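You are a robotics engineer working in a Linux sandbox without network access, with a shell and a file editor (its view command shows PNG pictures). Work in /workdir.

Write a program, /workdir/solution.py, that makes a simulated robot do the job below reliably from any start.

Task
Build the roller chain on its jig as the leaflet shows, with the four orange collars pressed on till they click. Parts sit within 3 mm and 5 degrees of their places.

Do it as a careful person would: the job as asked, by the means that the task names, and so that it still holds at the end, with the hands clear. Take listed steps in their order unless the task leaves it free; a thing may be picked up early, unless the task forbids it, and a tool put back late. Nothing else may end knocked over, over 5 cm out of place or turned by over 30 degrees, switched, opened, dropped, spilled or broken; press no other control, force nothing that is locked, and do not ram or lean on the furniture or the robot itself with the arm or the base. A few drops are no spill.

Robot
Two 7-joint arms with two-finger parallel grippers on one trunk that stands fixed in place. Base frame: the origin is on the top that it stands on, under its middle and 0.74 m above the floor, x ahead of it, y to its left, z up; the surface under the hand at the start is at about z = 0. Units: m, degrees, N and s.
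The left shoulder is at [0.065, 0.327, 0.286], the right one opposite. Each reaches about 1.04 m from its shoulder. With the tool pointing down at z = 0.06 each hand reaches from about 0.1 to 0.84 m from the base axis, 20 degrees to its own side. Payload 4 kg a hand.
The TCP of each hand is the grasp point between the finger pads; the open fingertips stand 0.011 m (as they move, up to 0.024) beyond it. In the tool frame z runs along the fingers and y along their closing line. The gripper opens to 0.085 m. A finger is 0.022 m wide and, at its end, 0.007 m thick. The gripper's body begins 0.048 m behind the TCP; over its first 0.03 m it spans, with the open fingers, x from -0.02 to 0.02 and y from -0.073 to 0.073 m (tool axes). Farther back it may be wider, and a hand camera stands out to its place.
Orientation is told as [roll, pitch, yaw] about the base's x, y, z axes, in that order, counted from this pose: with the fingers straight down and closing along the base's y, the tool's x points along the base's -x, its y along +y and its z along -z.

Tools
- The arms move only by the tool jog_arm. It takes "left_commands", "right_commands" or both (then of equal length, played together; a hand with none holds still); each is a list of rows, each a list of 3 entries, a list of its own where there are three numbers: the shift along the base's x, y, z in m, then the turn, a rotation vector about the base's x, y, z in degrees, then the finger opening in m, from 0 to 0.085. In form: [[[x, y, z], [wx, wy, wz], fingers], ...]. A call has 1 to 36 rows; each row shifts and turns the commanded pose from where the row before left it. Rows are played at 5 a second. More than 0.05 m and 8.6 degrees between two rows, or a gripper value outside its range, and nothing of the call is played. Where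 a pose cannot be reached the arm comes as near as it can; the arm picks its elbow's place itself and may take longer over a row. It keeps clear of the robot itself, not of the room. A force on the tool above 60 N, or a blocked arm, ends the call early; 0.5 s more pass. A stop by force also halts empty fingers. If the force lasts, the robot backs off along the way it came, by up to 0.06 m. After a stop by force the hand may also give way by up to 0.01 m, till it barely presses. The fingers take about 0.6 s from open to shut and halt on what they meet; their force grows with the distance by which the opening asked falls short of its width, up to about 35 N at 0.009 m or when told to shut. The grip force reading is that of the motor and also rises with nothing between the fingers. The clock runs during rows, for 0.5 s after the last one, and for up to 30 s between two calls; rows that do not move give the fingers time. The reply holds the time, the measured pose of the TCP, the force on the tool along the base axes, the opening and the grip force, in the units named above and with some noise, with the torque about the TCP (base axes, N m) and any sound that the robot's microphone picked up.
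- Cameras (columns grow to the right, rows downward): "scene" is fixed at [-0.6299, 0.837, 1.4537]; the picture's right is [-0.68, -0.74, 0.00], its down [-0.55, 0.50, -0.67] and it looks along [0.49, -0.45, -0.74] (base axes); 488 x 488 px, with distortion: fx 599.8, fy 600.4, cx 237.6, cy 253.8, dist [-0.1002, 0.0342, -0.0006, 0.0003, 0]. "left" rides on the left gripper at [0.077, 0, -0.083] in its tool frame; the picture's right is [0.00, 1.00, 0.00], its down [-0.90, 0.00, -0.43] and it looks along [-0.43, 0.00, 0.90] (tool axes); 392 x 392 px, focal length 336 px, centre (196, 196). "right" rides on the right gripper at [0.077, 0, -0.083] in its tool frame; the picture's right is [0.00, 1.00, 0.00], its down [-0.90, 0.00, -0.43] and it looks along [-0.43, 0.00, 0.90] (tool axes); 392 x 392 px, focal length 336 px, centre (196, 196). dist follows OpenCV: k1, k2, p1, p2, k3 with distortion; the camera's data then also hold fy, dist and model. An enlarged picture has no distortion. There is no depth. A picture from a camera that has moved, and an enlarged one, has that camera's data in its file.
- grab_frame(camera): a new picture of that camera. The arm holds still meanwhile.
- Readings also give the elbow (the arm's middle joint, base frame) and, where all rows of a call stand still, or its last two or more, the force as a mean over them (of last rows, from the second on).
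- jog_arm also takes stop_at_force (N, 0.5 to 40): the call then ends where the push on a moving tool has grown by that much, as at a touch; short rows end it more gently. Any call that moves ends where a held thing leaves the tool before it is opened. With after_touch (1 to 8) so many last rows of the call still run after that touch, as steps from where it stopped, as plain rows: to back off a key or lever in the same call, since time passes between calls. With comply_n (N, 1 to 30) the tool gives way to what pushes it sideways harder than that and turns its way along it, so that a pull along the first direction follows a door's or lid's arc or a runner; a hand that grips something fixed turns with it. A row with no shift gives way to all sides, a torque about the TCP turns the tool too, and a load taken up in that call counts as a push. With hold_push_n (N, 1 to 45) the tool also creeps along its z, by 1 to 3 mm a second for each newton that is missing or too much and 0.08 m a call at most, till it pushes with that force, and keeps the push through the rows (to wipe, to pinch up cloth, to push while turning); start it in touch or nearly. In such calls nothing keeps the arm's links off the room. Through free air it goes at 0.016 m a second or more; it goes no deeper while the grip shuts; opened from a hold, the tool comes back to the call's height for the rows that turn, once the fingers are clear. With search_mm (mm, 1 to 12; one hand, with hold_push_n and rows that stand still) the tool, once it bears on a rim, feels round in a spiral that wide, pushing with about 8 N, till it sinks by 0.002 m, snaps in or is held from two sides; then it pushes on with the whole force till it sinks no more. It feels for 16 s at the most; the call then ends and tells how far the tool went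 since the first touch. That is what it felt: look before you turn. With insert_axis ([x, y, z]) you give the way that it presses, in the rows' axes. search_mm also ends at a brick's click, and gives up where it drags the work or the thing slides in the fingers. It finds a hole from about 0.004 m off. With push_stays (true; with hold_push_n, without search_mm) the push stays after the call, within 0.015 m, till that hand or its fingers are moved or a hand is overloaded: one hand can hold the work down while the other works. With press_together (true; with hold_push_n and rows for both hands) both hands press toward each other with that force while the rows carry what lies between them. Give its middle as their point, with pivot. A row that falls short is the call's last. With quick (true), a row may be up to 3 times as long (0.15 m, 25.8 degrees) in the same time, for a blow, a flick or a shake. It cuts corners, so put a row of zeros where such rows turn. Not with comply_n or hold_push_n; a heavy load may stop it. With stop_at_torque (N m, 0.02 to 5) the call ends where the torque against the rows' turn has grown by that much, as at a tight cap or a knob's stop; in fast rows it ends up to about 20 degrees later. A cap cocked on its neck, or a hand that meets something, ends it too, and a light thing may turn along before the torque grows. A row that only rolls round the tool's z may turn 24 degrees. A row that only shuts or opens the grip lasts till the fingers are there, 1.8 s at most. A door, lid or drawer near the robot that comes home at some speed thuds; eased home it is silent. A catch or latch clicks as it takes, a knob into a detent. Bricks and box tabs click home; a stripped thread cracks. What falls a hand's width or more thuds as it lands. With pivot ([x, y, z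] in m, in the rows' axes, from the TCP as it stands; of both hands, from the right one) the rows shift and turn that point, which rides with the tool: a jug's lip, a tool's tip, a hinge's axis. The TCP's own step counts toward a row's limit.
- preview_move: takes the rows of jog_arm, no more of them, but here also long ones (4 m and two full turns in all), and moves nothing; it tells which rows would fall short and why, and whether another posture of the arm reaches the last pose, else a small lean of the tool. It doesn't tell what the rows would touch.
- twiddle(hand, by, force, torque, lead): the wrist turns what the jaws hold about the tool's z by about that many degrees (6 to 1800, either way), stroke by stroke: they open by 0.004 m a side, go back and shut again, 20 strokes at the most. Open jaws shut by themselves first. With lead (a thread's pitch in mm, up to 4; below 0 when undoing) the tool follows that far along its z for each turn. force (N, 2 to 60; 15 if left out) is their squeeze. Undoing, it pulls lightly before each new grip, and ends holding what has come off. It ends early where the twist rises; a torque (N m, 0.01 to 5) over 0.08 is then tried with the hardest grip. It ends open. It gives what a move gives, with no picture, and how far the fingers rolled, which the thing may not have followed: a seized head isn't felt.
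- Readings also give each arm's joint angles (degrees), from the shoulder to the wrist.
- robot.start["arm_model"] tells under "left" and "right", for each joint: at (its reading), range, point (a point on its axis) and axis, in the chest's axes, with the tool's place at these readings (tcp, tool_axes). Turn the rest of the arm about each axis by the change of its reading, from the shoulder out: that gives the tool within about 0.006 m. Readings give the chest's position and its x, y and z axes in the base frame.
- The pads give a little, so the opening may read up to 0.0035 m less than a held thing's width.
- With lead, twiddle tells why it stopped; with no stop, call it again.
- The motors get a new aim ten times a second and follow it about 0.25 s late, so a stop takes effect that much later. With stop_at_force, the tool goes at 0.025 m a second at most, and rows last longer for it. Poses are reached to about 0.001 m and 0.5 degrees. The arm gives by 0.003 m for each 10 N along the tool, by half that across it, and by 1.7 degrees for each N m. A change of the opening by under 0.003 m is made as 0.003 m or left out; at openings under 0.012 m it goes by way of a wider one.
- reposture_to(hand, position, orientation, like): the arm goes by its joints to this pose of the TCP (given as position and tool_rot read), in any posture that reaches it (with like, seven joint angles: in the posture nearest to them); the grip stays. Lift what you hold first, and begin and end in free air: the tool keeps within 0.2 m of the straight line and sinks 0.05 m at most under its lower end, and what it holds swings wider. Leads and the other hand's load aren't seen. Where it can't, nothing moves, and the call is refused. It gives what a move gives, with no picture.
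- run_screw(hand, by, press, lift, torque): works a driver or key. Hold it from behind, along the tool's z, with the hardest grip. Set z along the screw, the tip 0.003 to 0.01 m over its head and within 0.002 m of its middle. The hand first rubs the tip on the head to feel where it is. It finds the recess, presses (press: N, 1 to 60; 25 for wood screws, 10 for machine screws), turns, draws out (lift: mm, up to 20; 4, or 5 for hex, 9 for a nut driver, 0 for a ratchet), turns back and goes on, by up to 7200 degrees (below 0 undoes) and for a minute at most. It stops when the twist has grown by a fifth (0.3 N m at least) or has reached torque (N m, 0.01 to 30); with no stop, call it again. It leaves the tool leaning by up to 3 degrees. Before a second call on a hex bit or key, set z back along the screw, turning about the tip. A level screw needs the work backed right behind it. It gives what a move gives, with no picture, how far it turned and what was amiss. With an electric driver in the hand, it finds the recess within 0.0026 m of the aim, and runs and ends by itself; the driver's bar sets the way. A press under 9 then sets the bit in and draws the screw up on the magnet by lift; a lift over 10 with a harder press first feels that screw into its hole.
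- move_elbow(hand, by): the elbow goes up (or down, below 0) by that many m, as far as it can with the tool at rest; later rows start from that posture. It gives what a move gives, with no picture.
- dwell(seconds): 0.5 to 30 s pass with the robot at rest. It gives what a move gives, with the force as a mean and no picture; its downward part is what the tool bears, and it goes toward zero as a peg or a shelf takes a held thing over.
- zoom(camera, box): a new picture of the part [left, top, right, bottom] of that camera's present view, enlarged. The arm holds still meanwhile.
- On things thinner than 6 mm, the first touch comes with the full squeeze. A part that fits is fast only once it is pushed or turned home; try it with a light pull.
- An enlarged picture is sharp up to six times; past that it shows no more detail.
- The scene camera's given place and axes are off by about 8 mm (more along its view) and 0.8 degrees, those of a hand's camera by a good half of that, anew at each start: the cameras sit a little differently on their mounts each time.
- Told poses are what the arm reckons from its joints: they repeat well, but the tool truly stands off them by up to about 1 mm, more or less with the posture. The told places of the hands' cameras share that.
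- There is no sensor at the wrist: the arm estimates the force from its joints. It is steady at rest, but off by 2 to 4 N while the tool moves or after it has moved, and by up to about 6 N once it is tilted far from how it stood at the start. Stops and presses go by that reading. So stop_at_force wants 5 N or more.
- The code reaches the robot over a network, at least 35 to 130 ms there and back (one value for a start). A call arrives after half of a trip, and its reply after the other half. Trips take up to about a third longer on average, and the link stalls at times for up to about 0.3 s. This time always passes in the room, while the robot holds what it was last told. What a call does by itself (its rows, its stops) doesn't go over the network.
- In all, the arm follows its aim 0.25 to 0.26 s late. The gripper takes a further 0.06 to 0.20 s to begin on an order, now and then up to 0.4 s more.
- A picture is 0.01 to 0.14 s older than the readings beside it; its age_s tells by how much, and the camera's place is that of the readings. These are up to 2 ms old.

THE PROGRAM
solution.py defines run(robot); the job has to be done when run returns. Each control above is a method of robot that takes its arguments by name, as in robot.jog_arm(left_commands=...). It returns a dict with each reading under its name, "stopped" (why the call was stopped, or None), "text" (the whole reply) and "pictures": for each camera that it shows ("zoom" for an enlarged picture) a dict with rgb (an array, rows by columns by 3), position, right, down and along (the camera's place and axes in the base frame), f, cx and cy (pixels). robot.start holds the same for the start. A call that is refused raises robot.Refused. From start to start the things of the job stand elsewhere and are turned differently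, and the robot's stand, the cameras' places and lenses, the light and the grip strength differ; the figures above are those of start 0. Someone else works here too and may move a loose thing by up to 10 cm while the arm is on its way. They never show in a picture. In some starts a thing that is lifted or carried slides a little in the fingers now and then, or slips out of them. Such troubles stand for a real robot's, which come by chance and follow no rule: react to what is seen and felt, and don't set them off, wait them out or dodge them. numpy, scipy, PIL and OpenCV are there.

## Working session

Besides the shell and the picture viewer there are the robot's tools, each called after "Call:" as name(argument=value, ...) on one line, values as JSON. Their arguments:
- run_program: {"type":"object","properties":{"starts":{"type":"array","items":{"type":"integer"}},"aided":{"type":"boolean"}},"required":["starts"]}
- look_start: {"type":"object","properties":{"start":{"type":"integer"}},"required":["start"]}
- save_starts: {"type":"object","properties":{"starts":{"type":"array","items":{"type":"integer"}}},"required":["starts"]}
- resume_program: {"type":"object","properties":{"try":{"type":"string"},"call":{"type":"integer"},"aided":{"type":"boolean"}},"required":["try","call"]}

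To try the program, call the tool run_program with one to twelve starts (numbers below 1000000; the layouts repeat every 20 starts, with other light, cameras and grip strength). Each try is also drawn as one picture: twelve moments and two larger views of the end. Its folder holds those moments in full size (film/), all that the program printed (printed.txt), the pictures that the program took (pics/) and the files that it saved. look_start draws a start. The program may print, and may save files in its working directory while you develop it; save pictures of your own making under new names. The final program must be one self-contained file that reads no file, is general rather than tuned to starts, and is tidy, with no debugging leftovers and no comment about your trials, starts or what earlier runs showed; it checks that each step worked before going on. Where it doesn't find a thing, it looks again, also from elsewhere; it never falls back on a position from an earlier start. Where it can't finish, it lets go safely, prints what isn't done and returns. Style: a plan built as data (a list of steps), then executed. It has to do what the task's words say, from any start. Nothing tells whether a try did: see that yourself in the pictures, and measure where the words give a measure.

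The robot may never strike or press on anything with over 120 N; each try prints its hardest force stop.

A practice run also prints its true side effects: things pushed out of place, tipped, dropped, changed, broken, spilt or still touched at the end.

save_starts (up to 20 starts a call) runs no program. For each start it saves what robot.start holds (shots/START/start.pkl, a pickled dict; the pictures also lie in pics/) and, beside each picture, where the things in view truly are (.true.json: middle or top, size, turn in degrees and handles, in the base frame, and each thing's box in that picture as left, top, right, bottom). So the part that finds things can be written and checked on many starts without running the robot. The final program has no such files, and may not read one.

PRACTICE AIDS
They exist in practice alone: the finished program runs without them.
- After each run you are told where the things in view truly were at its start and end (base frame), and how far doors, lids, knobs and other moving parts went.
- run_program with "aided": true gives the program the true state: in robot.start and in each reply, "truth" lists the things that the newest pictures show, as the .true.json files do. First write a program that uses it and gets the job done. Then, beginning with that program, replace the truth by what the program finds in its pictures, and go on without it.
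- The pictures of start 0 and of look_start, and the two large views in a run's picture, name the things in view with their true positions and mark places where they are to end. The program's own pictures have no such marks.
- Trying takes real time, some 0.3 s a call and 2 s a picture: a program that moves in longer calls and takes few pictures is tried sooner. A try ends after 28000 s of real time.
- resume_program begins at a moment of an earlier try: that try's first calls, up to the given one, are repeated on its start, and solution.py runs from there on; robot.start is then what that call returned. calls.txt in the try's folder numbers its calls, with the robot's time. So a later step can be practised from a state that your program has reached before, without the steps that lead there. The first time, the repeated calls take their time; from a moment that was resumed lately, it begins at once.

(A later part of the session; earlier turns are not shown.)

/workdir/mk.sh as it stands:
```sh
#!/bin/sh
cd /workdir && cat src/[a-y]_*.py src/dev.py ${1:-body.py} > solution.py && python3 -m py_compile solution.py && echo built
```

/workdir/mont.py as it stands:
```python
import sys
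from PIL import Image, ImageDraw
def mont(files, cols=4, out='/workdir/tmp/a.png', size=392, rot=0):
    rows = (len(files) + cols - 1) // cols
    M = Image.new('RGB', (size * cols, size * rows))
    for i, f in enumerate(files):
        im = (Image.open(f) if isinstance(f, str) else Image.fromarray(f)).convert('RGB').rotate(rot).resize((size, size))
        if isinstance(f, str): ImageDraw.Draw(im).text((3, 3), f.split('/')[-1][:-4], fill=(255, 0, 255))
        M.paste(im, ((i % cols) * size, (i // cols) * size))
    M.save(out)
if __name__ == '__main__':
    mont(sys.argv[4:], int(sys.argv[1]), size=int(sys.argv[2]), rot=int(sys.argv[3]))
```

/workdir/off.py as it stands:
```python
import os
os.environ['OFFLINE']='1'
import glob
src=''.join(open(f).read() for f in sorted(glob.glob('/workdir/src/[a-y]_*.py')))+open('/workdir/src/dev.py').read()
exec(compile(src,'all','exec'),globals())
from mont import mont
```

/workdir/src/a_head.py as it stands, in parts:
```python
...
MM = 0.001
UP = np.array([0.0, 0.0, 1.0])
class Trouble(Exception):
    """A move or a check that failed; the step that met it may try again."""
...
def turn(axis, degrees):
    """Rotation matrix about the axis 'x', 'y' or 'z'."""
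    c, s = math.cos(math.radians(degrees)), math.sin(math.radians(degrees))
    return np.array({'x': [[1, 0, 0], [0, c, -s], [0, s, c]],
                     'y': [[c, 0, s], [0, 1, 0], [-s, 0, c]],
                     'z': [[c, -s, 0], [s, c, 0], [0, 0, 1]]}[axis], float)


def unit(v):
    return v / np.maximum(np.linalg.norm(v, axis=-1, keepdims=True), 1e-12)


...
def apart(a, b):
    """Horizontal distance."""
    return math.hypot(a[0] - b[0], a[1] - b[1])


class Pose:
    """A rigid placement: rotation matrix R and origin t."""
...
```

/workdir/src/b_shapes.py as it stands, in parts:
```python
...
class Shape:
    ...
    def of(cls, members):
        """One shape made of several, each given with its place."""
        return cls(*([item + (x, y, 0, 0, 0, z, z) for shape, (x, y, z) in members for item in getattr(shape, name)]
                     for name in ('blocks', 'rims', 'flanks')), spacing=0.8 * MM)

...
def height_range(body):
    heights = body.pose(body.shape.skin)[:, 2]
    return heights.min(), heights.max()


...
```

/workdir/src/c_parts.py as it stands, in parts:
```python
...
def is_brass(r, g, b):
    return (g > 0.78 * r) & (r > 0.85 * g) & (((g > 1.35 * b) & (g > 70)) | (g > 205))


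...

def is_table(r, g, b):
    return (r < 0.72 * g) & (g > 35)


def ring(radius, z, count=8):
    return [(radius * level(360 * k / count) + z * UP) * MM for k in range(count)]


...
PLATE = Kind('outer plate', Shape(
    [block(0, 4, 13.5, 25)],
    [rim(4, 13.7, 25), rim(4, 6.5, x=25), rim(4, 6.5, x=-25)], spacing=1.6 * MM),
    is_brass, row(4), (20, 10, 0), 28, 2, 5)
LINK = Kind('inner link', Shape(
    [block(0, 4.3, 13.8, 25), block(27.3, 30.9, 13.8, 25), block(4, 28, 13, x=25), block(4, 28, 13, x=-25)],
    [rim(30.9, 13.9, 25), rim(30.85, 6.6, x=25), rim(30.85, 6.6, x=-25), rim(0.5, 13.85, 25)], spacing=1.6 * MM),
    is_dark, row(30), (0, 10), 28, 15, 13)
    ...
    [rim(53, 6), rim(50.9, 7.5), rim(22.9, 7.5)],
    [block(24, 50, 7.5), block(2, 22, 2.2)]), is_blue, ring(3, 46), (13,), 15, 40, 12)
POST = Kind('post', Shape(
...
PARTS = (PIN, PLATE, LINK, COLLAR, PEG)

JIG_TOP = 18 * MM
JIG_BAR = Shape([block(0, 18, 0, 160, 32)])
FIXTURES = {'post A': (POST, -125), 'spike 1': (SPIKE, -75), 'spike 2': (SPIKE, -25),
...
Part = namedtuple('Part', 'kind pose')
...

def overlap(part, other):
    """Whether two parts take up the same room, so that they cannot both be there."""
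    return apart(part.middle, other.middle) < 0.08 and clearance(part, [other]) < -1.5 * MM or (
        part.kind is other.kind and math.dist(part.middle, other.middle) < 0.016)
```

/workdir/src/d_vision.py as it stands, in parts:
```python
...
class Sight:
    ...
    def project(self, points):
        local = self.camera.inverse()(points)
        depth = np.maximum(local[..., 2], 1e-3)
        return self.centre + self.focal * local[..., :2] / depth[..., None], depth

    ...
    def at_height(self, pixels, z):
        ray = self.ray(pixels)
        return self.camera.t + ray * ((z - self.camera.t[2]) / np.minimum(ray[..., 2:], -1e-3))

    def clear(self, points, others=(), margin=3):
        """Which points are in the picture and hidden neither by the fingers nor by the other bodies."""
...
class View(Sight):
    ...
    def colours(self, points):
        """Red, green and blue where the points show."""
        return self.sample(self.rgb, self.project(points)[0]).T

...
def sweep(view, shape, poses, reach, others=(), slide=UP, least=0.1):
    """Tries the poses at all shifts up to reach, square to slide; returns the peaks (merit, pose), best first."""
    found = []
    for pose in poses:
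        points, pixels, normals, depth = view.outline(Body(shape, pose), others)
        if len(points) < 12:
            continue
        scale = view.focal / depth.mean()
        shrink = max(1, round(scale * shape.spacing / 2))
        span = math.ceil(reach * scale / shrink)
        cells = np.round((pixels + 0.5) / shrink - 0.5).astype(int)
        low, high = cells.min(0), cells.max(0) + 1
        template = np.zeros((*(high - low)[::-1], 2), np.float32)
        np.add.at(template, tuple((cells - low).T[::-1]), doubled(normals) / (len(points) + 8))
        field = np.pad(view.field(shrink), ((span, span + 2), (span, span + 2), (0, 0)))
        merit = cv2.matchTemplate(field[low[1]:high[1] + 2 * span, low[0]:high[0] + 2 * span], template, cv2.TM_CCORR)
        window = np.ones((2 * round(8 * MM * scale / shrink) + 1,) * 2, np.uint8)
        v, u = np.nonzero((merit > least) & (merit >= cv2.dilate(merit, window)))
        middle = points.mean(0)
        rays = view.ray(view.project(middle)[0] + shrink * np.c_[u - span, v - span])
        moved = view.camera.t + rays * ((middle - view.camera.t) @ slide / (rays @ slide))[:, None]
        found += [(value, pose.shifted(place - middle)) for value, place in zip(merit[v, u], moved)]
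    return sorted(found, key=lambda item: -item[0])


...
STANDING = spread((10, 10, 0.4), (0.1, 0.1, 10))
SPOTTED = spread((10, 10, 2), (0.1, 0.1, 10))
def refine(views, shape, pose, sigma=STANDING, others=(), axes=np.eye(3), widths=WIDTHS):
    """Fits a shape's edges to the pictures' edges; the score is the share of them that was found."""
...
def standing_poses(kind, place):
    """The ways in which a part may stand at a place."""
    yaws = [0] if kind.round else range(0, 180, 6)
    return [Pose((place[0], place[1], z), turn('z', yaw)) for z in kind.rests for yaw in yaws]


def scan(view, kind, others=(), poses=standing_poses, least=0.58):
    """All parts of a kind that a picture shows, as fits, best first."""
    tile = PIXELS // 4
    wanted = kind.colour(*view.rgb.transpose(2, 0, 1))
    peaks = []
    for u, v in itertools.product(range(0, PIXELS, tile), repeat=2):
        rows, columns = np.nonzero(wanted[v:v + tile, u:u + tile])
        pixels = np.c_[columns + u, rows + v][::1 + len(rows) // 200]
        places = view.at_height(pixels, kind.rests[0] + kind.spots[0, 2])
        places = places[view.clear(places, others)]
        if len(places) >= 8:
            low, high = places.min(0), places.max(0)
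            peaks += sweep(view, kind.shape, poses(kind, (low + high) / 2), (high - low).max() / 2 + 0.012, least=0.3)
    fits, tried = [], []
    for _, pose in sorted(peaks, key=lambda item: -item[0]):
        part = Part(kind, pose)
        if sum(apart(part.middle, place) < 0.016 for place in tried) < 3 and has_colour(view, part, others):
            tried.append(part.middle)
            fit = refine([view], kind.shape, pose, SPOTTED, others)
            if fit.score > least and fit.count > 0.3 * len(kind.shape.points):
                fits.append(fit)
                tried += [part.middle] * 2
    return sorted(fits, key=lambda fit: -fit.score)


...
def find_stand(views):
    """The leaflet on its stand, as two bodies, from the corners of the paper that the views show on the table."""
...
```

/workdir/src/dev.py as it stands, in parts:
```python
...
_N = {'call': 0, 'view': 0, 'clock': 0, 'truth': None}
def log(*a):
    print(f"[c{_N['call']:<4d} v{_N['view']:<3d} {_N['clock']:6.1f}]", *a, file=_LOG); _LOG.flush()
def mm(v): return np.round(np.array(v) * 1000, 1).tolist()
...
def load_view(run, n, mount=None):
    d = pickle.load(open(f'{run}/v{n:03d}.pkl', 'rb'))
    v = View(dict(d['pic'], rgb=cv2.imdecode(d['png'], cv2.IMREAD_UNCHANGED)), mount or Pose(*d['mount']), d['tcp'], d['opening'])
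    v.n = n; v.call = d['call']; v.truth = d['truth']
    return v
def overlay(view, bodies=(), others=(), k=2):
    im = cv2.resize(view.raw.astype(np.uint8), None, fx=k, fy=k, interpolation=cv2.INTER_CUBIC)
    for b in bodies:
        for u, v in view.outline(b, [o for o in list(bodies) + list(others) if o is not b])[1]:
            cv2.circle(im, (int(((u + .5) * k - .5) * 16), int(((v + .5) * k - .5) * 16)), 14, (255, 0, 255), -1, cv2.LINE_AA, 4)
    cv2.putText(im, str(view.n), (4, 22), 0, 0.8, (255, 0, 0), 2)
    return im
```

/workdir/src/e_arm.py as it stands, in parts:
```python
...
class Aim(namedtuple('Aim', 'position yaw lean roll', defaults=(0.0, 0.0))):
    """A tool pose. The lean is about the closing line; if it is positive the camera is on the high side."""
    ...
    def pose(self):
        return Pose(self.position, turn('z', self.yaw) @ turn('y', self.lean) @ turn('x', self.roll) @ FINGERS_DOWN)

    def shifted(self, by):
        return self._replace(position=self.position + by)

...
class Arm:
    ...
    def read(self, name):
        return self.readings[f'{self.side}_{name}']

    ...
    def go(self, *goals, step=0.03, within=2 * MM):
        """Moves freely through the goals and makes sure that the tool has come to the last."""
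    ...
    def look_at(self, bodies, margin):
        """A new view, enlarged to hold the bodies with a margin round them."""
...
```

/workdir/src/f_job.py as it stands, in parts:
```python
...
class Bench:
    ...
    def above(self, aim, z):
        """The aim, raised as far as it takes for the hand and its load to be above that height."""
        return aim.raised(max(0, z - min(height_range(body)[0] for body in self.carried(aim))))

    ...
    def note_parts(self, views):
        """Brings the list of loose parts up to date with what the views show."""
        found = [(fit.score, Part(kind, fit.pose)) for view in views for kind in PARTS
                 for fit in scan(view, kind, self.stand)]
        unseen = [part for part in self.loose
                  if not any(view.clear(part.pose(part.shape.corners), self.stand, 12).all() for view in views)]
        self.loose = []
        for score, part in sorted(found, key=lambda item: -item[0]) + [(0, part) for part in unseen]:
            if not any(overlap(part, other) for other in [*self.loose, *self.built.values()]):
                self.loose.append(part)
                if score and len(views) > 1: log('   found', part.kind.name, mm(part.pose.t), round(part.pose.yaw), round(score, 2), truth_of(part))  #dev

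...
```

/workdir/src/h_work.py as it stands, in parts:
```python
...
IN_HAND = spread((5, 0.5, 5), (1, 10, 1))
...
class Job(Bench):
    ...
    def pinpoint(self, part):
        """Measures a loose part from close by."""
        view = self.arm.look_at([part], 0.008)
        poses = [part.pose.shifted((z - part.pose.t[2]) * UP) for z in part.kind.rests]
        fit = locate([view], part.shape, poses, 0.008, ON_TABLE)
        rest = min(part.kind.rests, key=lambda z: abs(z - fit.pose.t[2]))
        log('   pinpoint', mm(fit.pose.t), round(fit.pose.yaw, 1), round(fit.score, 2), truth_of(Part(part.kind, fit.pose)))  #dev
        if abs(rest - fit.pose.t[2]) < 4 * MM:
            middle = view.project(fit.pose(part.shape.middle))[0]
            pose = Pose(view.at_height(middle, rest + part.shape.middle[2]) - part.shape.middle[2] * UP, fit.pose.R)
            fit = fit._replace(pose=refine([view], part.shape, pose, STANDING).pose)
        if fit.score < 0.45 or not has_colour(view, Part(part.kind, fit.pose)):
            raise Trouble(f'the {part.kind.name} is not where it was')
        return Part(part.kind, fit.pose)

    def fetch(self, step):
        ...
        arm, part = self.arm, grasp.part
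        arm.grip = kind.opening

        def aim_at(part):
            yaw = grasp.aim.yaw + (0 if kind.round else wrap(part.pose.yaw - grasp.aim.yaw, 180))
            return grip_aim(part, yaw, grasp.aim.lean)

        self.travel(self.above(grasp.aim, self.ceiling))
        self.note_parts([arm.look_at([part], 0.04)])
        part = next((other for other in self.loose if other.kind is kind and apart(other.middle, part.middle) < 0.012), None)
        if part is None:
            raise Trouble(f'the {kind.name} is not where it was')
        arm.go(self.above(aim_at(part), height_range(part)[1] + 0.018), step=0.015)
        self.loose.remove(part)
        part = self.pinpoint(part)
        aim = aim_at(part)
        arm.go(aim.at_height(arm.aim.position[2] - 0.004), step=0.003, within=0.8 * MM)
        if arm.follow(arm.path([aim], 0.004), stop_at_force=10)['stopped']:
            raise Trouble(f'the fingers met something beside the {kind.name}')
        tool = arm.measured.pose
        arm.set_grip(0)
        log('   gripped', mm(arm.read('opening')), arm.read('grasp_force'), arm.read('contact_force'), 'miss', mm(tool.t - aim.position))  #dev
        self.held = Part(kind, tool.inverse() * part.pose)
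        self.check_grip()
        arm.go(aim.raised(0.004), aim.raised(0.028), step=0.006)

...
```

View /workdir/tmp/a.png

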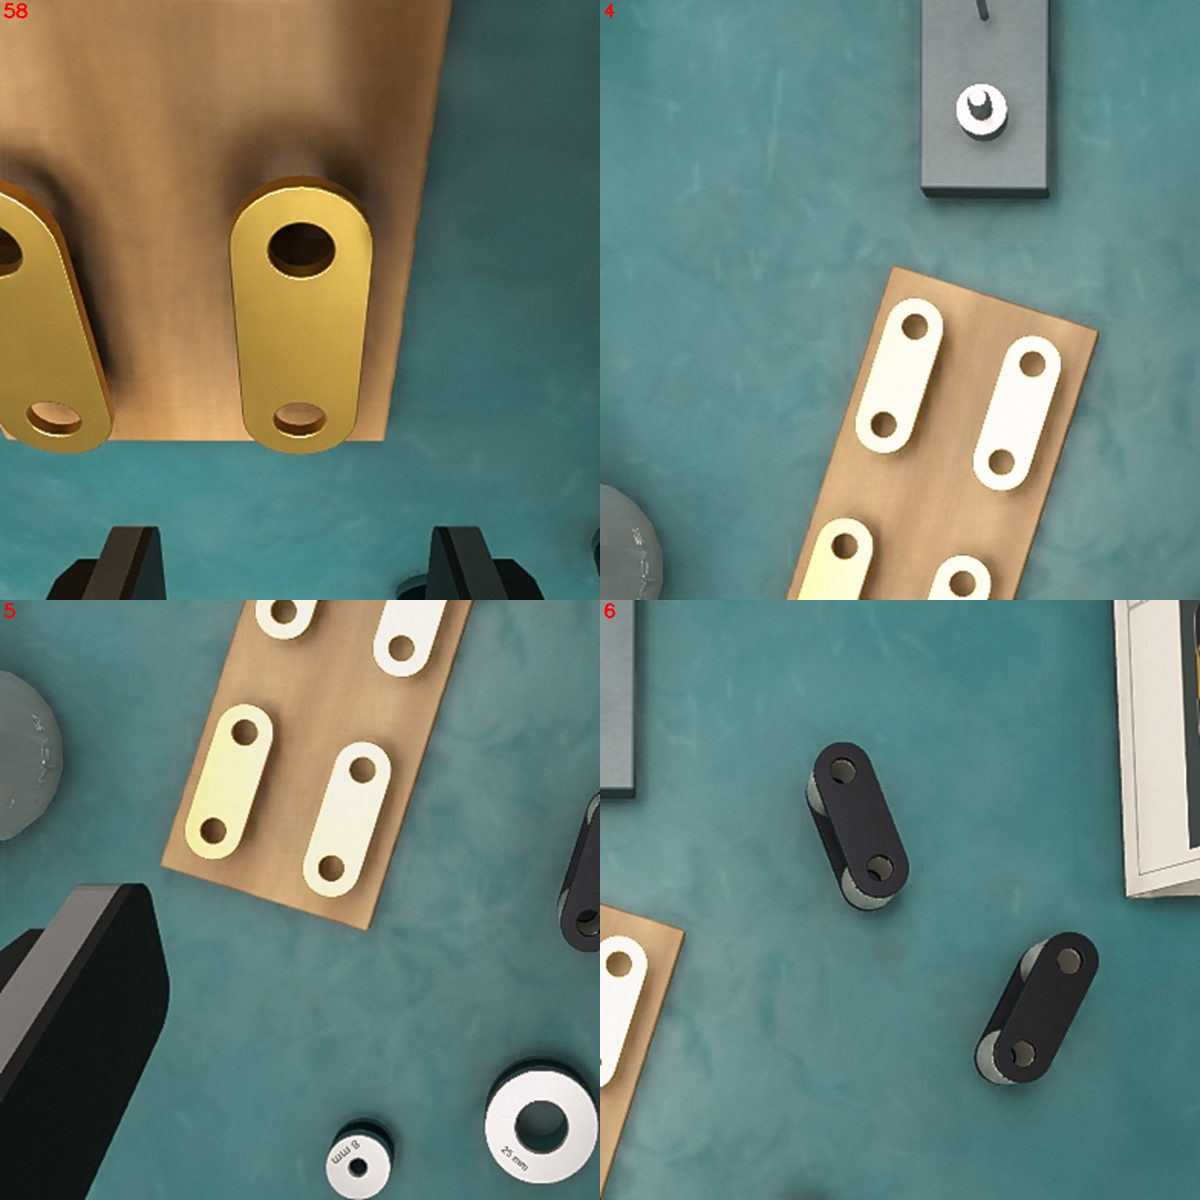

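```bash
cd /workdir; cat > t6.py <<'E'
exec(open('off.py').read())
v=load_view('runs/014_start11',58)
p=Part(PLATE,Pose((0.255,-0.358,0.02),turn('z',73)))
print(v.colours(p.pose(PLATE.spots)).T)
f=refine([v],PLATE.shape,p.pose,SPOTTED); print(mm(f.pose.t),f.score,f.count)
print(v.colours(np.array([[0.27,-0.30,0.01],[0.25,-0.29,0.01],[0.24,-0.37,0.01]])).T)
E
python3 t6.py; ls shots | head -30; ls runs
```

```text
[[186.4208 149.8183  67.222 ]
 [169.3449 136.0865  59.8533]
 [194.8878 157.6982  70.8033]
 [177.3907 142.1145  62.5922]
 [210.2224 172.8019  78.959 ]
 [188.4876 151.9702  67.5413]]
[254.7, -358.2, 20.1] 0.8720721 132
[[175.4357 136.5753  92.9032]
 [164.6747 124.5336  80.5594]
 [171.4517 137.4794  60.4454]]
0
1
10
11
12
13
14
15
16
17
18
19
2
3
4
5
6
7
8
9
002_start1
003_start1
004_start1
005_start0
005_start1
005_start2
005_start3
005_start4
005_start5
005_start6
005_start7
005_start8
005_start9
006_start10
006_start11
006_start12
006_start13
006_start14
006_start15
006_start16
006_start17
006_start18
006_start19
007_start0
008_start14
009_start14
010_start11
011_start11
012_start11
013_start0
013_start19
013_start3
014_start11
```

```bash
cd /workdir; python3 - <<'E'
import re
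def sub(f,a,b):
    s=open(f).read(); assert s.count(a)==1,(f,a,s.count(a)); open(f,'w').write(s.replace(a,b))
sub('src/c_parts.py','''    return (g > 0.78 * r) & (r > 0.85 * g) & (((g > 1.35 * b) & (g > 70)) | (g > 205))
''','''    golden, glaring = (g > 0.68 * r) & (g > 1.8 * b), (g > 0.86 * r) & ((g > 1.3 * b) | (g > 205))
    return (r > 0.85 * g) & (g > 55) & (golden | glaring)
''')
s=open('src/c_parts.py').read()
i=s.index('def overlap')
s=s[:i]+'''def overlap(part, other):
    """Whether two parts cover the same ground, so that only one of them can be real."""
    hulls = [cv2.convexHull((p.pose(p.shape.skin)[:, :2] / MM).astype(np.float32)) for p in (part, other)]
    return cv2.intersectConvexConvex(*hulls)[0] > 0.15 * min(map(cv2.contourArea, hulls))
'''
open('src/c_parts.py','w').write(s)
sub('src/d_vision.py','''    return [Pose((place[0], place[1], z), turn('z', yaw)) for z in kind.rests for yaw in yaws]
''','''    heights = (kind.rests[0], 4 * MM) if kind is PLATE else kind.rests[:1]
    return [Pose((place[0], place[1], z), turn('z', yaw)) for z in heights for yaw in yaws]


def set_down(view, part, height):
    """The part as it fits the view best with its lowest point at a known height."""
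    rise = height - height_range(part)[0]
    middle = view.at_height(view.project(part.middle)[0], part.middle[2] + rise)
    return Part(part.kind, refine([view], part.shape, part.pose.shifted(middle - part.middle), STANDING).pose)


def on_bare_table(view, part):
    """Whether the table shows round the part, rather than a tray."""
    skin = part.pose(part.shape.skin)
    ground = (skin + 0.012 * unit((skin - part.middle) * (1, 1, 0))) * (1, 1, 0)
    ground = ground[view.clear(ground, [part])]
    return len(ground) > 0 and is_table(*view.colours(ground)).mean() > 0.7
''')
sub('src/f_job.py','''        found = [(fit.score, Part(kind, fit.pose)) for view in views for kind in PARTS
                 for fit in scan(view, kind, self.stand)]
''','''        found = []
        for view, kind in itertools.product(views, PARTS):
            for fit in scan(view, kind, self.stand):
                part = Part(kind, fit.pose)
                found.append((fit.score, set_down(view, part, 0 if on_bare_table(view, part) else max(kind.rests))))
''')
sub('src/h_work.py','''        self.note_parts([arm.look_at([part], 0.04)])
        part = next((other for other in self.loose if other.kind is kind and apart(other.middle, part.middle) < 0.012), None)
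        if part is None:
            raise Trouble(f'the {kind.name} is not where it was')
        arm.go(self.above(aim_at(part), height_range(part)[1] + 0.018), step=0.015)
        self.loose.remove(part)
        part = self.pinpoint(part)
''','''        self.loose.remove(part)
        part = self.pinpoint(part)
        arm.go(self.above(aim_at(part), height_range(part)[1] + 0.018), step=0.015)
        part = self.pinpoint(part)
''')
sub('src/h_work.py','''            middle = view.project(fit.pose(part.shape.middle))[0]
            pose = Pose(view.at_height(middle, rest + part.shape.middle[2]) - part.shape.middle[2] * UP, fit.pose.R)
            fit = fit._replace(pose=refine([view], part.shape, pose, STANDING).pose)
''','''            fit = fit._replace(pose=set_down(view, Part(part.kind, fit.pose), rest).pose)
''')
sub('src/c_parts.py',"is_blue, ring(3, 46), (13,), 15","is_blue, ring(3, 46), (13,), 15")
E
cat > t6.py <<'E'
exec(open('off.py').read())
class B(Bench):
    def __init__(s): s.stand=[]; s.loose=[]; s.built={}
for run in sys.argv[1:]:
    import re
    mounts={m[1]:Pose(np.array(eval(m[2]))*MM,Rotation.from_rotvec([float(x) for x in m[3].split()],degrees=True).as_matrix()) for m in re.finditer(r'mount (\w+) (\[.*?\]) \[(.*?)\]',open(run+'/log.txt').read())}
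    views=[load_view(run,k,mounts['right' if k<8 else 'left']) for k in range(16)]
    _N['truth']=[t for v in views for t in v.truth or []]
    b=B(); b.stand=find_stand(views); t0=time.time(); b.note_parts(views); print(run,time.time()-t0,len(b.loose))
E
python3 t6.py runs/014_start11 runs/013_start19 runs/013_start3| cut -c22-
```

```text
  found outer plate [255.0, -358.3, 19.5] 73 0.96 err[-0.0, -0.3, -0.5] tilt 0
  found outer plate [197.7, -340.4, 19.3] 73 0.96 err[0.7, 0.6, -0.7] tilt 0
  found outer plate [230.9, -233.3, 19.7] 73 0.96 err[-0.1, 0.7, -0.3] tilt 0
  found outer plate [288.2, -251.2, 19.7] 73 0.96 err[0.2, -0.2, -0.3] tilt 0
  found collar [309.6, 309.1, 9.1] 0 0.91 err[1.6, -51.9, -1.4] tilt 0
  found pin [363.1, 362.4, 10.0] 0 0.88 err[0.1, -0.6, -0.0] tilt 0
  found pin [365.2, 310.2, 9.6] 0 0.85 err[1.2, -0.8, -0.4] tilt 0
  found pin [366.3, 258.2, 9.7] -1 0.81 err[0.2, -0.8, -0.3] tilt 0
  found collar [308.9, 361.0, 9.3] 0 0.78 err[0.9, 0.0, -1.2] tilt 0
  found peg [423.5, 372.9, 12.6] 0 0.77 err[0.5, -0.1, -0.9] tilt 0
  found pin [362.6, 414.2, 9.8] 0 0.77 err[0.6, -0.7, -0.2] tilt 0
  found collar [311.0, 256.6, 9.2] 0 0.77 err[3.0, -104.4, -1.3] tilt 0
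  found inner link [501.8, -248.1, 0.0] 62 0.77 err[0.8, -0.1, 0.5] tilt 0
  found inner link [379.1, -381.0, 8.0] 73 0.76 err[0.1, 2.0, 8.5] tilt 0
  found peg [425.3, 302.9, 12.7] 0 0.76 err[0.2, -1.1, -0.8] tilt 0
  found collar [306.9, 412.8, 9.9] 0 0.76 err[-0.1, -0.2, -0.6] tilt 0
  found inner link [412.1, -158.2, 0.7] 111 0.75 err[0.1, -0.2, 1.2] tilt 0
93983030319214 17
  found outer plate [254.1, 19.3, 20.3] 69 0.93 err[0.1, 0.3, 0.3] tilt 0
  found outer plate [213.6, -84.9, 20.0] 69 0.9 err[0.6, 0.1, -0.0] tilt 0
  found outer plate [198.3, 41.0, 20.0] 69 0.9 err[0.3, 0.0, 0.0] tilt 0
  found peg [296.5, 624.7, 12.9] 0 0.87 err[0.5, -0.3, -0.6] tilt 0
  found peg [278.0, 692.2, 12.9] 0 0.86 err[-0.0, -0.9, -0.6] tilt 0
  found pin [250.3, 567.0, 9.9] 0 0.82 err[0.4, -0.9, -0.1] tilt 0
  found inner link [363.2, -107.6, 8.1] 60 0.79 err[-1.8, -2.7, 8.5] tilt 0
  found collar [197.2, 552.4, 9.7] 0 0.79 err[28.1, -101.6, -0.8] tilt 0
  found collar [183.3, 602.6, 9.6] 0 0.78 err[14.3, -51.4, -0.9] tilt 0
  found pin [236.6, 617.2, 10.0] 0 0.77 err[0.6, -0.8, -0.0] tilt 0
  found inner link [437.4, 153.3, 1.1] 83 0.76 err[0.4, -0.7, 1.5] tilt 0
  found pin [209.0, 717.3, 10.0] 0 0.74 err[1.0, -0.7, 0.0] tilt 0
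  found outer plate [157.8, -63.2, 20.3] 68 0.73 err[0.8, -0.2, 0.3] tilt 0
  found collar [155.6, 702.7, 9.9] 0 0.73 err[0.6, -1.3, -0.6] tilt 0
  found collar [169.4, 652.6, 9.8] 0 0.71 err[0.4, -1.4, -0.7] tilt 0
  found inner link [359.6, 45.8, 9.6] 61 0.71 err[-0.4, 0.8, 10.1] tilt 0
  found pin [222.8, 667.3, 9.9] 0 0.69 err[0.8, -0.7, -0.1] tilt 0
66026306152344 17
  found outer plate [242.0, -238.4, 19.4] 80 0.96 err[-1.0, -1.4, -0.6] tilt 0
  found outer plate [221.9, -348.8, 19.3] 80 0.96 err[-0.1, -1.8, -0.7] tilt 0
  found outer plate [183.0, -227.7, 19.3] 80 0.96 err[-1.0, -1.7, -0.7] tilt 0
  found outer plate [162.9, -338.0, 19.5] 80 0.95 err[-0.1, -2.0, -0.5] tilt 0
  found inner link [356.3, -225.1, 0.5] 74 0.84 err[-0.6, -0.1, 1.0] tilt 0
  found pin [285.1, 357.8, 9.6] 0 0.83 err[0.1, -0.3, -0.4] tilt 0
  found pin [305.5, 309.8, 9.5] 0 0.83 err[0.5, -0.2, -0.5] tilt 0
  found pin [266.5, 405.2, 10.0] 0 0.8 err[1.5, -0.9, 0.0] tilt 0
  found peg [345.5, 372.2, 12.7] 0 0.78 err[1.5, -0.7, -0.8] tilt 0
  found collar [255.2, 287.8, 9.7] 0 0.77 err[41.2, -97.2, -0.8] tilt 0
  found inner link [395.3, -342.2, 0.3] 121 0.77 err[0.3, -0.1, 0.8] tilt 0
  found peg [318.0, 436.7, 12.6] 0 0.76 err[1.0, -0.2, -0.9] tilt 0
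  found pin [244.0, 453.2, 9.8] 1 0.75 err[-1.0, -0.8, -0.2] tilt 0
  found collar [234.6, 335.7, 9.8] 0 0.75 err[20.6, -49.3, -0.7] tilt 0
  found collar [213.9, 383.6, 9.8] 0 0.75 err[-0.1, -1.4, -0.7] tilt 0
  found collar [193.2, 431.5, 9.8] 0 0.71 err[-0.8, -0.5, -0.7] tilt 0
  found inner link [520.8, -228.4, 0.1] 108 0.69 err[-1.2, 0.6, 0.5] tilt 0
4509916305542 17
```

```bash
cd /workdir; cat > ed.py <<'E'
def sub(f,a,b):
    f='/workdir/src/'+f
    s=open(f).read(); assert s.count(a)==1,(f,a,s.count(a)); open(f,'w').write(s.replace(a,b))
def between(f,a,b,new):
    f='/workdir/src/'+f
    s=open(f).read(); assert s.count(a)==1,(f,a,s.count(a)); i=s.index(a); j=s.index(b,i+1) if b else len(s); open(f,'w').write(s[:i]+new+s[j:])
E
python3 - <<'E'
from ed import *
between('d_vision.py','def on_bare_table','def scan','''def on_tray(view, part):
    """Whether the wood of a tray shows round the part."""
    skin = part.pose(part.shape.skin)
    ground = (skin + 0.008 * unit((skin - part.middle) * (1, 1, 0))) * (1, 1, 0) + TRAY_TOP * UP
    ground = ground[view.clear(ground, [part])]
    return len(ground) > 0 and is_wood(*view.colours(ground)).mean() > 0.4


''')
sub('c_parts.py','def is_table','''def is_wood(r, g, b):
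    return (r > 1.1 * g) & (g > 1.1 * b)


def is_table''')
sub('c_parts.py','JIG_TOP = 18 * MM\n','TRAY_TOP = 10 * MM\nJIG_TOP = 18 * MM\n')
sub('f_job.py','0 if on_bare_table(view, part) else max(kind.rests)','max(kind.rests) if on_tray(view, part) else 0')
E
python3 t6.py runs/014_start11 runs/013_start19 runs/013_start3| cut -c22- | awk '{print $2,$3,$4,$5,$6,$7}' | tr '\n' ';'; ./mk.sh
```

```text
outer plate [255.0, -358.3, 19.5] 73;outer plate [197.7, -340.4, 19.3] 73;outer plate [230.9, -233.3, 19.7] 73;outer plate [288.2, -251.2, 19.7] 73;collar [309.6, 309.1, 9.1] 0 0.91;pin [363.1, 362.4, 10.0] 0 0.88;pin [365.2, 310.2, 9.6] 0 0.85;pin [366.3, 258.2, 9.7] -1 0.81;collar [308.9, 361.0, 9.3] 0 0.78;peg [423.5, 372.9, 12.6] 0 0.77;pin [362.6, 414.2, 9.8] 0 0.77;collar [311.0, 256.6, 9.2] 0 0.77;inner link [501.8, -248.1, 0.0] 62;inner link [380.0, -382.5, 0.4] 73;peg [425.3, 302.9, 12.7] 0 0.76;collar [306.9, 412.8, 9.9] 0 0.76;inner link [412.1, -158.2, 0.7] 111;17     ;outer plate [254.1, 19.3, 20.3] 69;outer plate [213.6, -84.9, 20.0] 69;outer plate [198.3, 41.0, 20.0] 69;peg [296.5, 624.7, 12.9] 0 0.87;peg [278.0, 692.2, 12.9] 0 0.86;pin [250.3, 567.0, 9.9] 0 0.82;inner link [363.7, -104.2, 0.3] 60;collar [197.2, 552.4, 9.7] 0 0.79;collar [183.3, 602.6, 9.6] 0 0.78;pin [236.6, 617.2, 10.0] 0 0.77;inner link [437.4, 153.3, 1.1] 83;pin [209.0, 717.3, 10.0] 0 0.74;outer plate [157.8, -63.2, 20.3] 68;collar [155.6, 702.7, 9.9] 0 0.73;collar [169.4, 652.6, 9.8] 0 0.71;inner link [359.8, 46.5, 0.4] 61;pin [222.8, 667.3, 9.9] 0 0.69;17     ;outer plate [242.0, -238.4, 19.4] 80;outer plate [221.9, -348.8, 19.3] 80;outer plate [183.0, -227.7, 19.3] 80;outer plate [162.9, -338.0, 19.5] 80;inner link [356.3, -225.1, 0.5] 74;pin [285.1, 357.8, 9.6] 0 0.83;pin [305.5, 309.8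, 9.5] 0 0.83;pin [266.5, 405.2, 10.0] 0 0.8;peg [345.5, 372.2, 12.7] 0 0.78;collar [255.2, 287.8, 9.7] 0 0.77;inner link [395.3, -342.2, 0.3] 121;peg [318.0, 436.7, 12.6] 0 0.76;pin [244.0, 453.2, 9.8] 1 0.75;collar [234.6, 335.7, 9.8] 0 0.75;collar [213.9, 383.6, 9.8] 0 0.75;collar [193.2, 431.5, 9.8] 0 0.71;inner link [520.8, -228.4, 0.1] 108;17     ;built
```

Call:
run_program(starts=[11], aided=true)

```text
start 11: the program ran to its end; ended at 478 s after 245 calls; force stops 0; side effects: ch link1 is still touched; picture: runs/015_start11/film.png
truly, at the start (base frame, m): chain jig middle [0.27, 0.02, 0.019], turned -90.0 degrees; chain pin middle [0.362, 0.415, 0.034], turned -88.0 degrees; chain pin middle [0.363, 0.363, 0.034], turned -18.0 degrees; chain pin middle [0.364, 0.311, 0.034], turned 52.0 degrees; chain pin middle [0.366, 0.259, 0.034], turned 122.0 degrees; carrier peg middle [0.423, 0.373, 0.04], turned 92.0 degrees; carrier peg middle [0.425, 0.304, 0.04], turned 92.0 degrees; outer plate middle [0.231, -0.234, 0.022], turned -107.0 degrees; outer plate middle [0.197, -0.341, 0.022], turned -107.0 degrees; outer plate middle [0.288, -0.251, 0.022], turned -107.0 degrees; outer plate middle [0.255, -0.358, 0.022], turned -107.0 degrees; inner link middle [0.412, -0.158, 0.015], turned -69.0 degrees; inner link middle [0.379, -0.383, 0.015], turned -107.0 degrees; inner link middle [0.501, -0.248, 0.015], turned -116.0 degrees; snap collar middle [0.307, 0.413, 0.015], turned 92.0 degrees; snap collar middle [0.308, 0.361, 0.015], turned 92.0 degrees
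truly, at the end (base frame, m): chain jig middle [0.27, 0.02, 0.019], turned -90.0 degrees; chain pin middle [0.27, 0.045, 0.042], turned -22.0 degrees; chain pin middle [0.27, 0.095, 0.042], turned 56.0 degrees; chain pin middle [0.27, -0.055, 0.042], turned 91.0 degrees; carrier peg middle [0.423, 0.373, 0.04], turned 92.0 degrees; carrier peg middle [0.425, 0.304, 0.04], turned 92.0 degrees; outer plate middle [0.27, 0.07, 0.025], turned 90.0 degrees; outer plate middle [0.197, -0.341, 0.022], turned -107.0 degrees; outer plate middle [0.27, -0.03, 0.025], turned -90.0 degrees; inner link middle [0.27, -0.08, 0.042], turned -90.0 degrees; inner link middle [0.27, 0.12, 0.044], turned -90.0 degrees; inner link middle [0.27, 0.02, 0.042], turned -90.0 degrees; snap collar middle [0.307, 0.413, 0.015], turned 92.0 degrees; snap collar middle [0.308, 0.361, 0.015], turned 92.0 degrees; snap collar middle [0.309, 0.309, 0.015], turned 92.0 degrees; snap collar middle [0.311, 0.257, 0.015], turned 92.0 degrees
TROUBLE the inner link did not go home
```

```bash
cd /workdir; sed -n '/STEP lower plate 1-2/,$p' runs/015_start11/log.txt | cut -c1-220
```

```text
[c146  v58   292.8] STEP lower plate 1-2 45
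[c146  v58   292.8]   grasp 5.1 left <[288.4, -250.7, 40.1] y72.8 l0.0 r0.0>
[c148  v59   299.4]    pinpoint [288.2, -251.4, 20.0] 72.7 0.93 err[0.2, -0.4, -0.0] tilt 0
[c150  v60   301.3]    pinpoint [288.4, -251.5, 20.6] 72.6 0.91 err[0.4, -0.5, 0.6] tilt 0
[c153  v60   306.8]    gripped 28.1 31.8 [-0.6, 0.9, 2.4] miss [-0.7, -0.4, 0.5]
[c154  v60   309.0]   seating 0.4 <[269.7, -30.9, 43.4] y90.2 l-0.4 r-0.0>
[c156  v61   312.4]    held 0.93 114 moved [0.0, 0.2, -0.2] [-0.   0.1 -0.3] err[0.2, 0.2, 0.7] tilt 0
[c157  v62   312.4]    support pin 1 0.79 155 [-74.7, -0.4, 66.1] 0.2
[c157  v62   312.4]    support pin 2 0.85 156 [-24.5, -0.1, 66.1] 0.2
[c159  v63   315.3]    held 0.92 114 moved [0.1, 0.0, -0.1] [-0.  0.  0.] err[0.4, -0.0, 1.0] tilt 0
[c160  v63   317.2]    miss 0.8 <[270.8, -30.6, 90.7] y89.9 l-0.5 r-0.1> <[270.2, -30.1, 90.7] y90.1 l-0.5 r-0.0>
[c161  v63   318.5]    start [-0.4, -0.0, 47.5] [0.1, 1.1, 0.1]
[c162  v63   324.1]    end [-0.4, -0.0, 0.6] [1.8, 0.3, 2.0] [-0.12, 0.41, 0.11] 28.1
[c166  v64   329.4]    inspect 0.92 105 [-0.6, 0.1, 0.1] 0.3 0.0 err[0.5, 0.5, -0.5] tilt 0
[c166  v64   329.4] STEP lower plate 3-4 46
[c166  v64   329.4]   grasp 19.9 left <[231.4, -231.9, 40.0] y-107.2 l-3.0 r0.0>
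[c168  v65   336.1]    pinpoint [230.8, -234.0, 19.9] 72.8 0.96 err[-0.2, 0.0, -0.1] tilt 0
[c170  v66   338.0]    pinpoint [230.6, -233.8, 20.6] 72.5 0.93 err[-0.4, 0.2, 0.6] tilt 0
[c171  v66   339.6]    miss 1.9 <[229.5, -233.8, 59.2] y-107.3 l-3.3 r-0.2> <[230.9, -233.0, 60.2] y-107.4 l-3.0 r0.0>
[c174  v66   344.8]    gripped 28.1 31.9 [0.4, 0.5, 1.1] miss [0.0, 0.3, 0.0]
[c175  v66   346.9]   seating 3.6 <[270.2, 68.6, 43.0] y89.6 l-2.7 r-0.1>
[c177  v67   353.2]    held 0.92 113 moved [0.9, -0.4, -1.1] [0.6 0.5 0.2] err[0.6, 0.0, 1.0] tilt 1
[c178  v68   353.2]    support pin 3 0.82 155 [25.2, -0.3, 66.1] 0.2
[c178  v68   353.2]    support pin 4 0.85 156 [75.4, -0.3, 66.1] 0.2
[c180  v69   356.1]    held 0.9 113 moved [-0.3, -0.0, 0.6] [ 0.4 -0.5 -0.2] err[0.6, -0.1, 0.8] tilt 1
[c181  v69   357.7]    start [0.1, -0.4, 47.5] [1.0, 1.0, 0.8]
[c182  v69   363.3]    end [0.1, -0.0, 1.1] [0.4, -0.1, 1.4] [0.05, 0.05, 0.17] 28.1
[c186  v70   368.4]    inspect 0.93 106 [0.0, -0.3, 0.1] 0.5 -0.2 err[0.5, 0.4, -0.5] tilt 0
[c186  v70   368.4] STEP inner link A-1 47
[c186  v70   368.4]   grasp 1.7 left <[411.8, -157.1, 26.2] y111.4 l0.0 r0.0>
[c188  v71   371.8]    pinpoint [412.1, -157.9, -0.4] 111.1 0.84 err[0.0, 0.2, 0.0] tilt 0
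[c190  v72   373.7]    pinpoint [412.1, -158.4, 0.4] 111.2 0.93 err[0.1, -0.4, 0.8] tilt 0
[c193  v72   380.3]    gripped 27.5 31.8 [0.3, -0.6, 1.1] miss [0.6, -0.3, -0.1]
[c194  v72   382.5]   seating 0.7 <[270.9, -80.4, 52.1] y89.4 l-0.5 r-0.1>
[c196  v73   385.9]    held 0.84 126 moved [-0.1, -0.7, 4.3] [0.  0.7 0.2] err[0.7, 0.5, 0.4] tilt 0
[c197  v74   385.9]    support post A 0.85 114 [-125.0, -0.2, 38.9] 0.1
[c197  v74   385.9]    support pin 1 0.83 98 [-74.5, -0.2, 66.0] 0.2
[c199  v75   388.6]    held 0.83 127 moved [-0.0, 0.0, 0.0] [-0. -0.  0.] err[0.6, -0.2, 0.4] tilt 1
[c200  v75   390.3]    miss 0.7 <[270.6, -81.1, 99.7] y90.0 l-1.2 r-0.2> <[270.2, -80.5, 99.8] y90.0 l-1.1 r-0.1>
[c201  v75   391.7]    miss 0.8 <[270.6, -81.2, 99.8] y90.0 l-1.2 r-0.2> <[270.2, -80.5, 99.8] y90.0 l-1.1 r-0.1>
[c202  v75   393.0]    miss 0.9 <[270.1, -79.6, 99.8] y90.0 l-1.4 r0.3> <[270.2, -80.5, 99.8] y90.0 l-1.1 r-0.1>
[c202  v75   393.0]    start [-0.1, 0.9, 43.5] [0.4, 0.7, -1.1]
[c203  v75   398.6]    end [-0.4, 0.1, 0.7] [0.4, -0.3, -0.1] [0.1, 0.1, 0.15] 27.5
[c207  v76   403.7]    inspect 0.8 153 [-0.6, -0.4, 0.1] 1.3 -0.2 err[0.5, 0.3, 0.1] tilt 0
[c207  v76   403.7] STEP inner link 2-3 47
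[c207  v76   403.7]   grasp 5.6 right <[502.0, -248.1, 25.5] y-118.3 l0.0 r0.0>
[c210  v77   414.3]    pinpoint [501.4, -248.0, 0.1] 63.7 0.84 err[0.4, 0.0, 0.6] tilt 0
[c212  v78   416.0]    pinpoint [501.3, -248.0, -0.2] 63.7 0.87 err[0.3, -0.1, 0.3] tilt 0
[c213  v78   417.7]    miss 1.1 <[501.5, -249.0, 66.4] y-116.4 l0.0 r-0.2> <[501.3, -248.0, 66.9] y-116.3 l0.0 r0.0>
[c214  v78   419.1]    miss 0.9 <[501.7, -248.0, 66.1] y-116.1 l0.0 r0.1> <[501.3, -248.0, 66.9] y-116.3 l0.0 r0.0>
[c217  v78   425.4]    gripped 28.1 32.0 [0.3, 0.1, 0.1] miss [-0.6, 0.1, -0.4]
[c218  v78   427.6]   seating 0.5 <[269.9, 20.3, 51.7] y-89.9 l-0.3 r-0.1>
[c220  v79   431.6]    held 0.84 102 moved [-0.2, -0.5, -0.1] [ 0.2  0.2 -0. ] err[-0.1, 0.0, 0.6] tilt 0
[c221  v80   431.6]    support pin 2 0.83 98 [-25.0, 0.6, 66.0] 0.2
[c221  v80   431.6]    support pin 3 0.87 98 [24.7, 0.3, 66.1] 0.2
[c223  v81   434.2]    held 0.86 102 moved [-0.0, -0.0, 0.1] [-0.   0.1 -0.1] err[-0.5, -0.4, 0.2] tilt 0
[c224  v81   435.9]    start [0.5, 0.3, 43.4] [0.9, 0.6, -2.1]
[c225  v81   441.5]    end [0.2, 0.0, 0.8] [-0.1, -0.4, -1.9] [0.1, -0.03, 0.1] 28.1
[c229  v82   446.9]    inspect 0.88 144 [0.3, 0.2, -0.1] 0.8 -0.0 err[-0.2, -0.1, 0.1] tilt 0
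[c229  v82   446.9] STEP inner link 4-B 48
[c229  v82   446.9]   grasp 4.0 right <[379.9, -382.1, 25.7] y-107.4 l0.0 r0.0>
[c231  v83   450.7]    pinpoint [379.7, -382.8, -0.1] 72.7 0.84 err[0.7, 0.2, 0.4] tilt 0
[c233  v84   452.6]    pinpoint [379.5, -382.7, 0.0] 72.7 0.82 err[0.5, 0.3, 0.5] tilt 0
[c236  v84   459.4]    gripped 27.5 32.2 [0.0, 0.1, 0.3] miss [0.3, 0.6, 0.2]
[c237  v84   461.5]   seating 0.6 <[270.5, 120.9, 52.4] y-89.4 l0.0 r0.2>
[c239  v85   466.8]    held 0.83 103 moved [-0.1, 0.1, -0.1] [-0.2 -0.2 -0.1] err[-0.1, 0.0, 0.4] tilt 0
[c240  v86   466.8]    support pin 4 0.88 98 [74.6, 0.2, 65.9] 0.2
[c240  v86   466.8]    support post B 0.89 113 [125.1, 0.2, 39.1] 0.1
[c242  v87   469.4]    held 0.76 94 moved [-0.6, -0.3, -2.2] [-0.1 -3.   0.7] err[-0.7, -0.7, 2.3] tilt 0
[c243  v87   471.5]    miss 1.4 <[270.0, 122.0, 94.0] y-88.9 l3.1 r0.2> <[270.4, 120.8, 93.5] y-89.2 l3.3 r-0.1>
[c244  v87   472.9]    start [0.3, -0.3, 43.4] [0.2, 1.0, -2.9]
[c245  v87   477.9]    > jog_arm stopped in row 23 (right hand): the force on the tool changed by as much as was asked; the commanded pose now lies on the row's line, as far along as the tool got | stopped in row 23 (rig
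[c245  v87   477.9]    end [-0.1, -0.8, 4.5] [-0.5, 1.1, -1.3] [-0.14, 0.02, -0.06] 27.5
[c245  v87   477.9] TROUBLE the inner link did not go home
```

View /workdir/runs/015_start11/film.png

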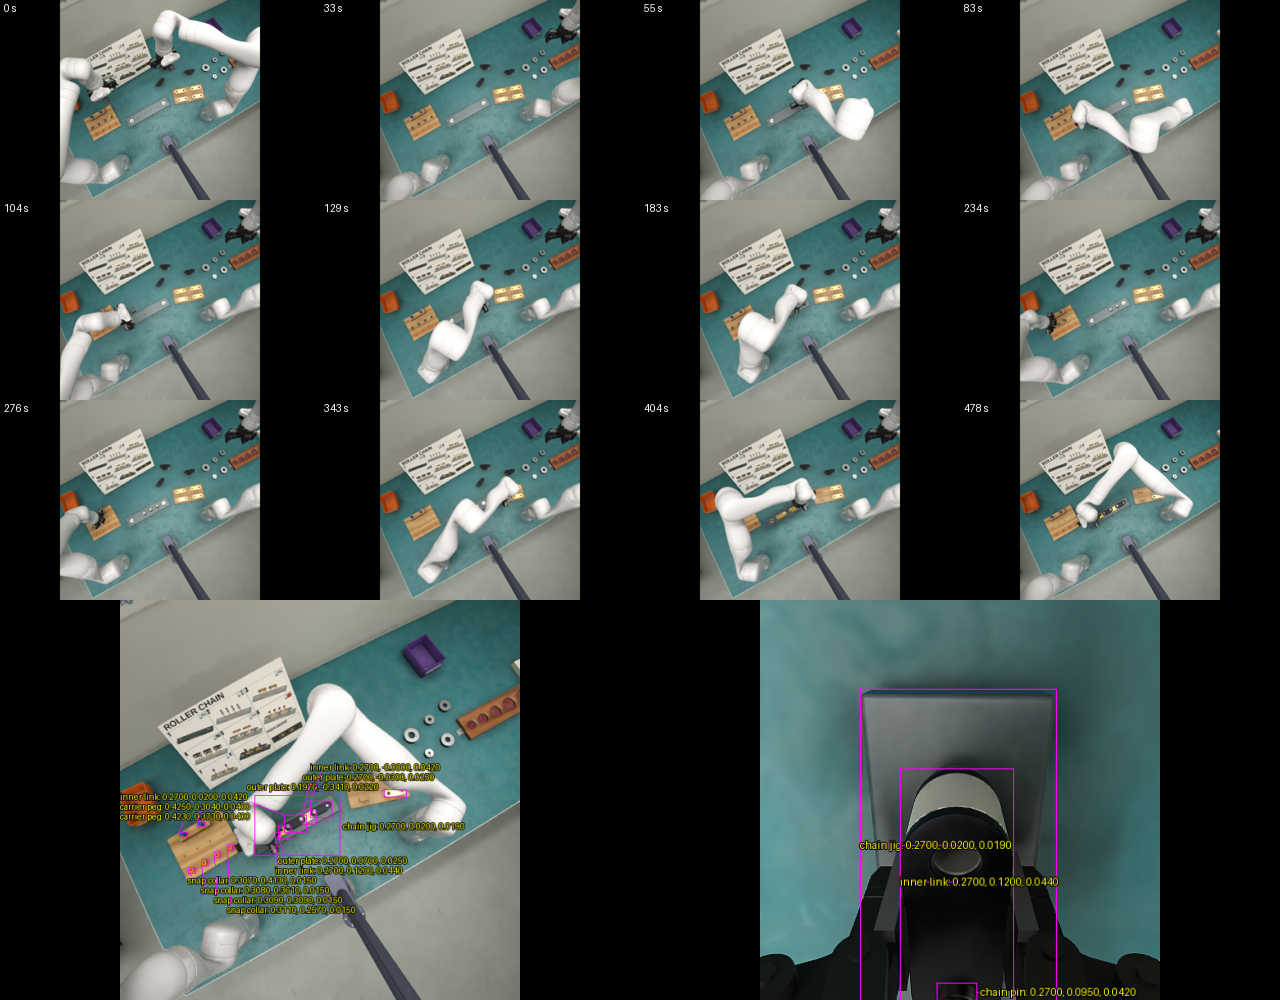

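```bash
cd /workdir; cat > t7.py <<'E'
exec(open('off.py').read())
ims=[]
for n in (72,80,84,86):
    v=load_view('runs/015_start11',n)
    t=min((t for t in v.truth if t['name']=='inner link'),key=lambda t:math.dist(t['centre'],v.tool.t))
    print(t)
    R=turn('z',Aim.of(v.tool).yaw)
    pose=Pose(np.array(t['centre'])-0.0155*UP,R)
    f=refine([v],LINK.shape,pose,IN_HAND,axes=v.tool.R)
    print(f.score,f.count,mm(f.pose.t-pose.t),f.pose.tilt)
    ims.append(overlay(v,[Part(LINK,f.pose)]))
mont(ims,2,'tmp/a.png',700)
E
python3 t7.py
```

```text
{'name': 'inner link', 'centre': [0.216, -0.08, 0.095], 'size': [0.078, 0.028, 0.031], 'yaw': -91.0, 'tilt': 0, 'foot_top_z': [0.08, 0.111]}
0.7671762 126 [0.6, 0.6, 0.2] 0.208563740484451
{'name': 'inner link', 'centre': [0.27, 0.021, 0.09], 'size': [0.078, 0.028, 0.031], 'yaw': -90.0, 'tilt': 0, 'foot_top_z': [0.074, 0.106]}
0.7984008 102 [-0.5, -0.5, 0.2] 0.3494171014440766
{'name': 'inner link', 'centre': [0.325, 0.122, 0.1], 'size': [0.078, 0.028, 0.031], 'yaw': -90.0, 'tilt': 0, 'foot_top_z': [0.084, 0.116]}
0.8211801 103 [0.0, 0.0, 0.4] 0.41284689995123325
{'name': 'inner link', 'centre': [0.27, 0.121, 0.09], 'size': [0.078, 0.028, 0.031], 'yaw': -90.0, 'tilt': 0, 'foot_top_z': [0.074, 0.105]}
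0.72956395 103 [-0.2, -0.1, 0.1] 0.3576185852503537
```

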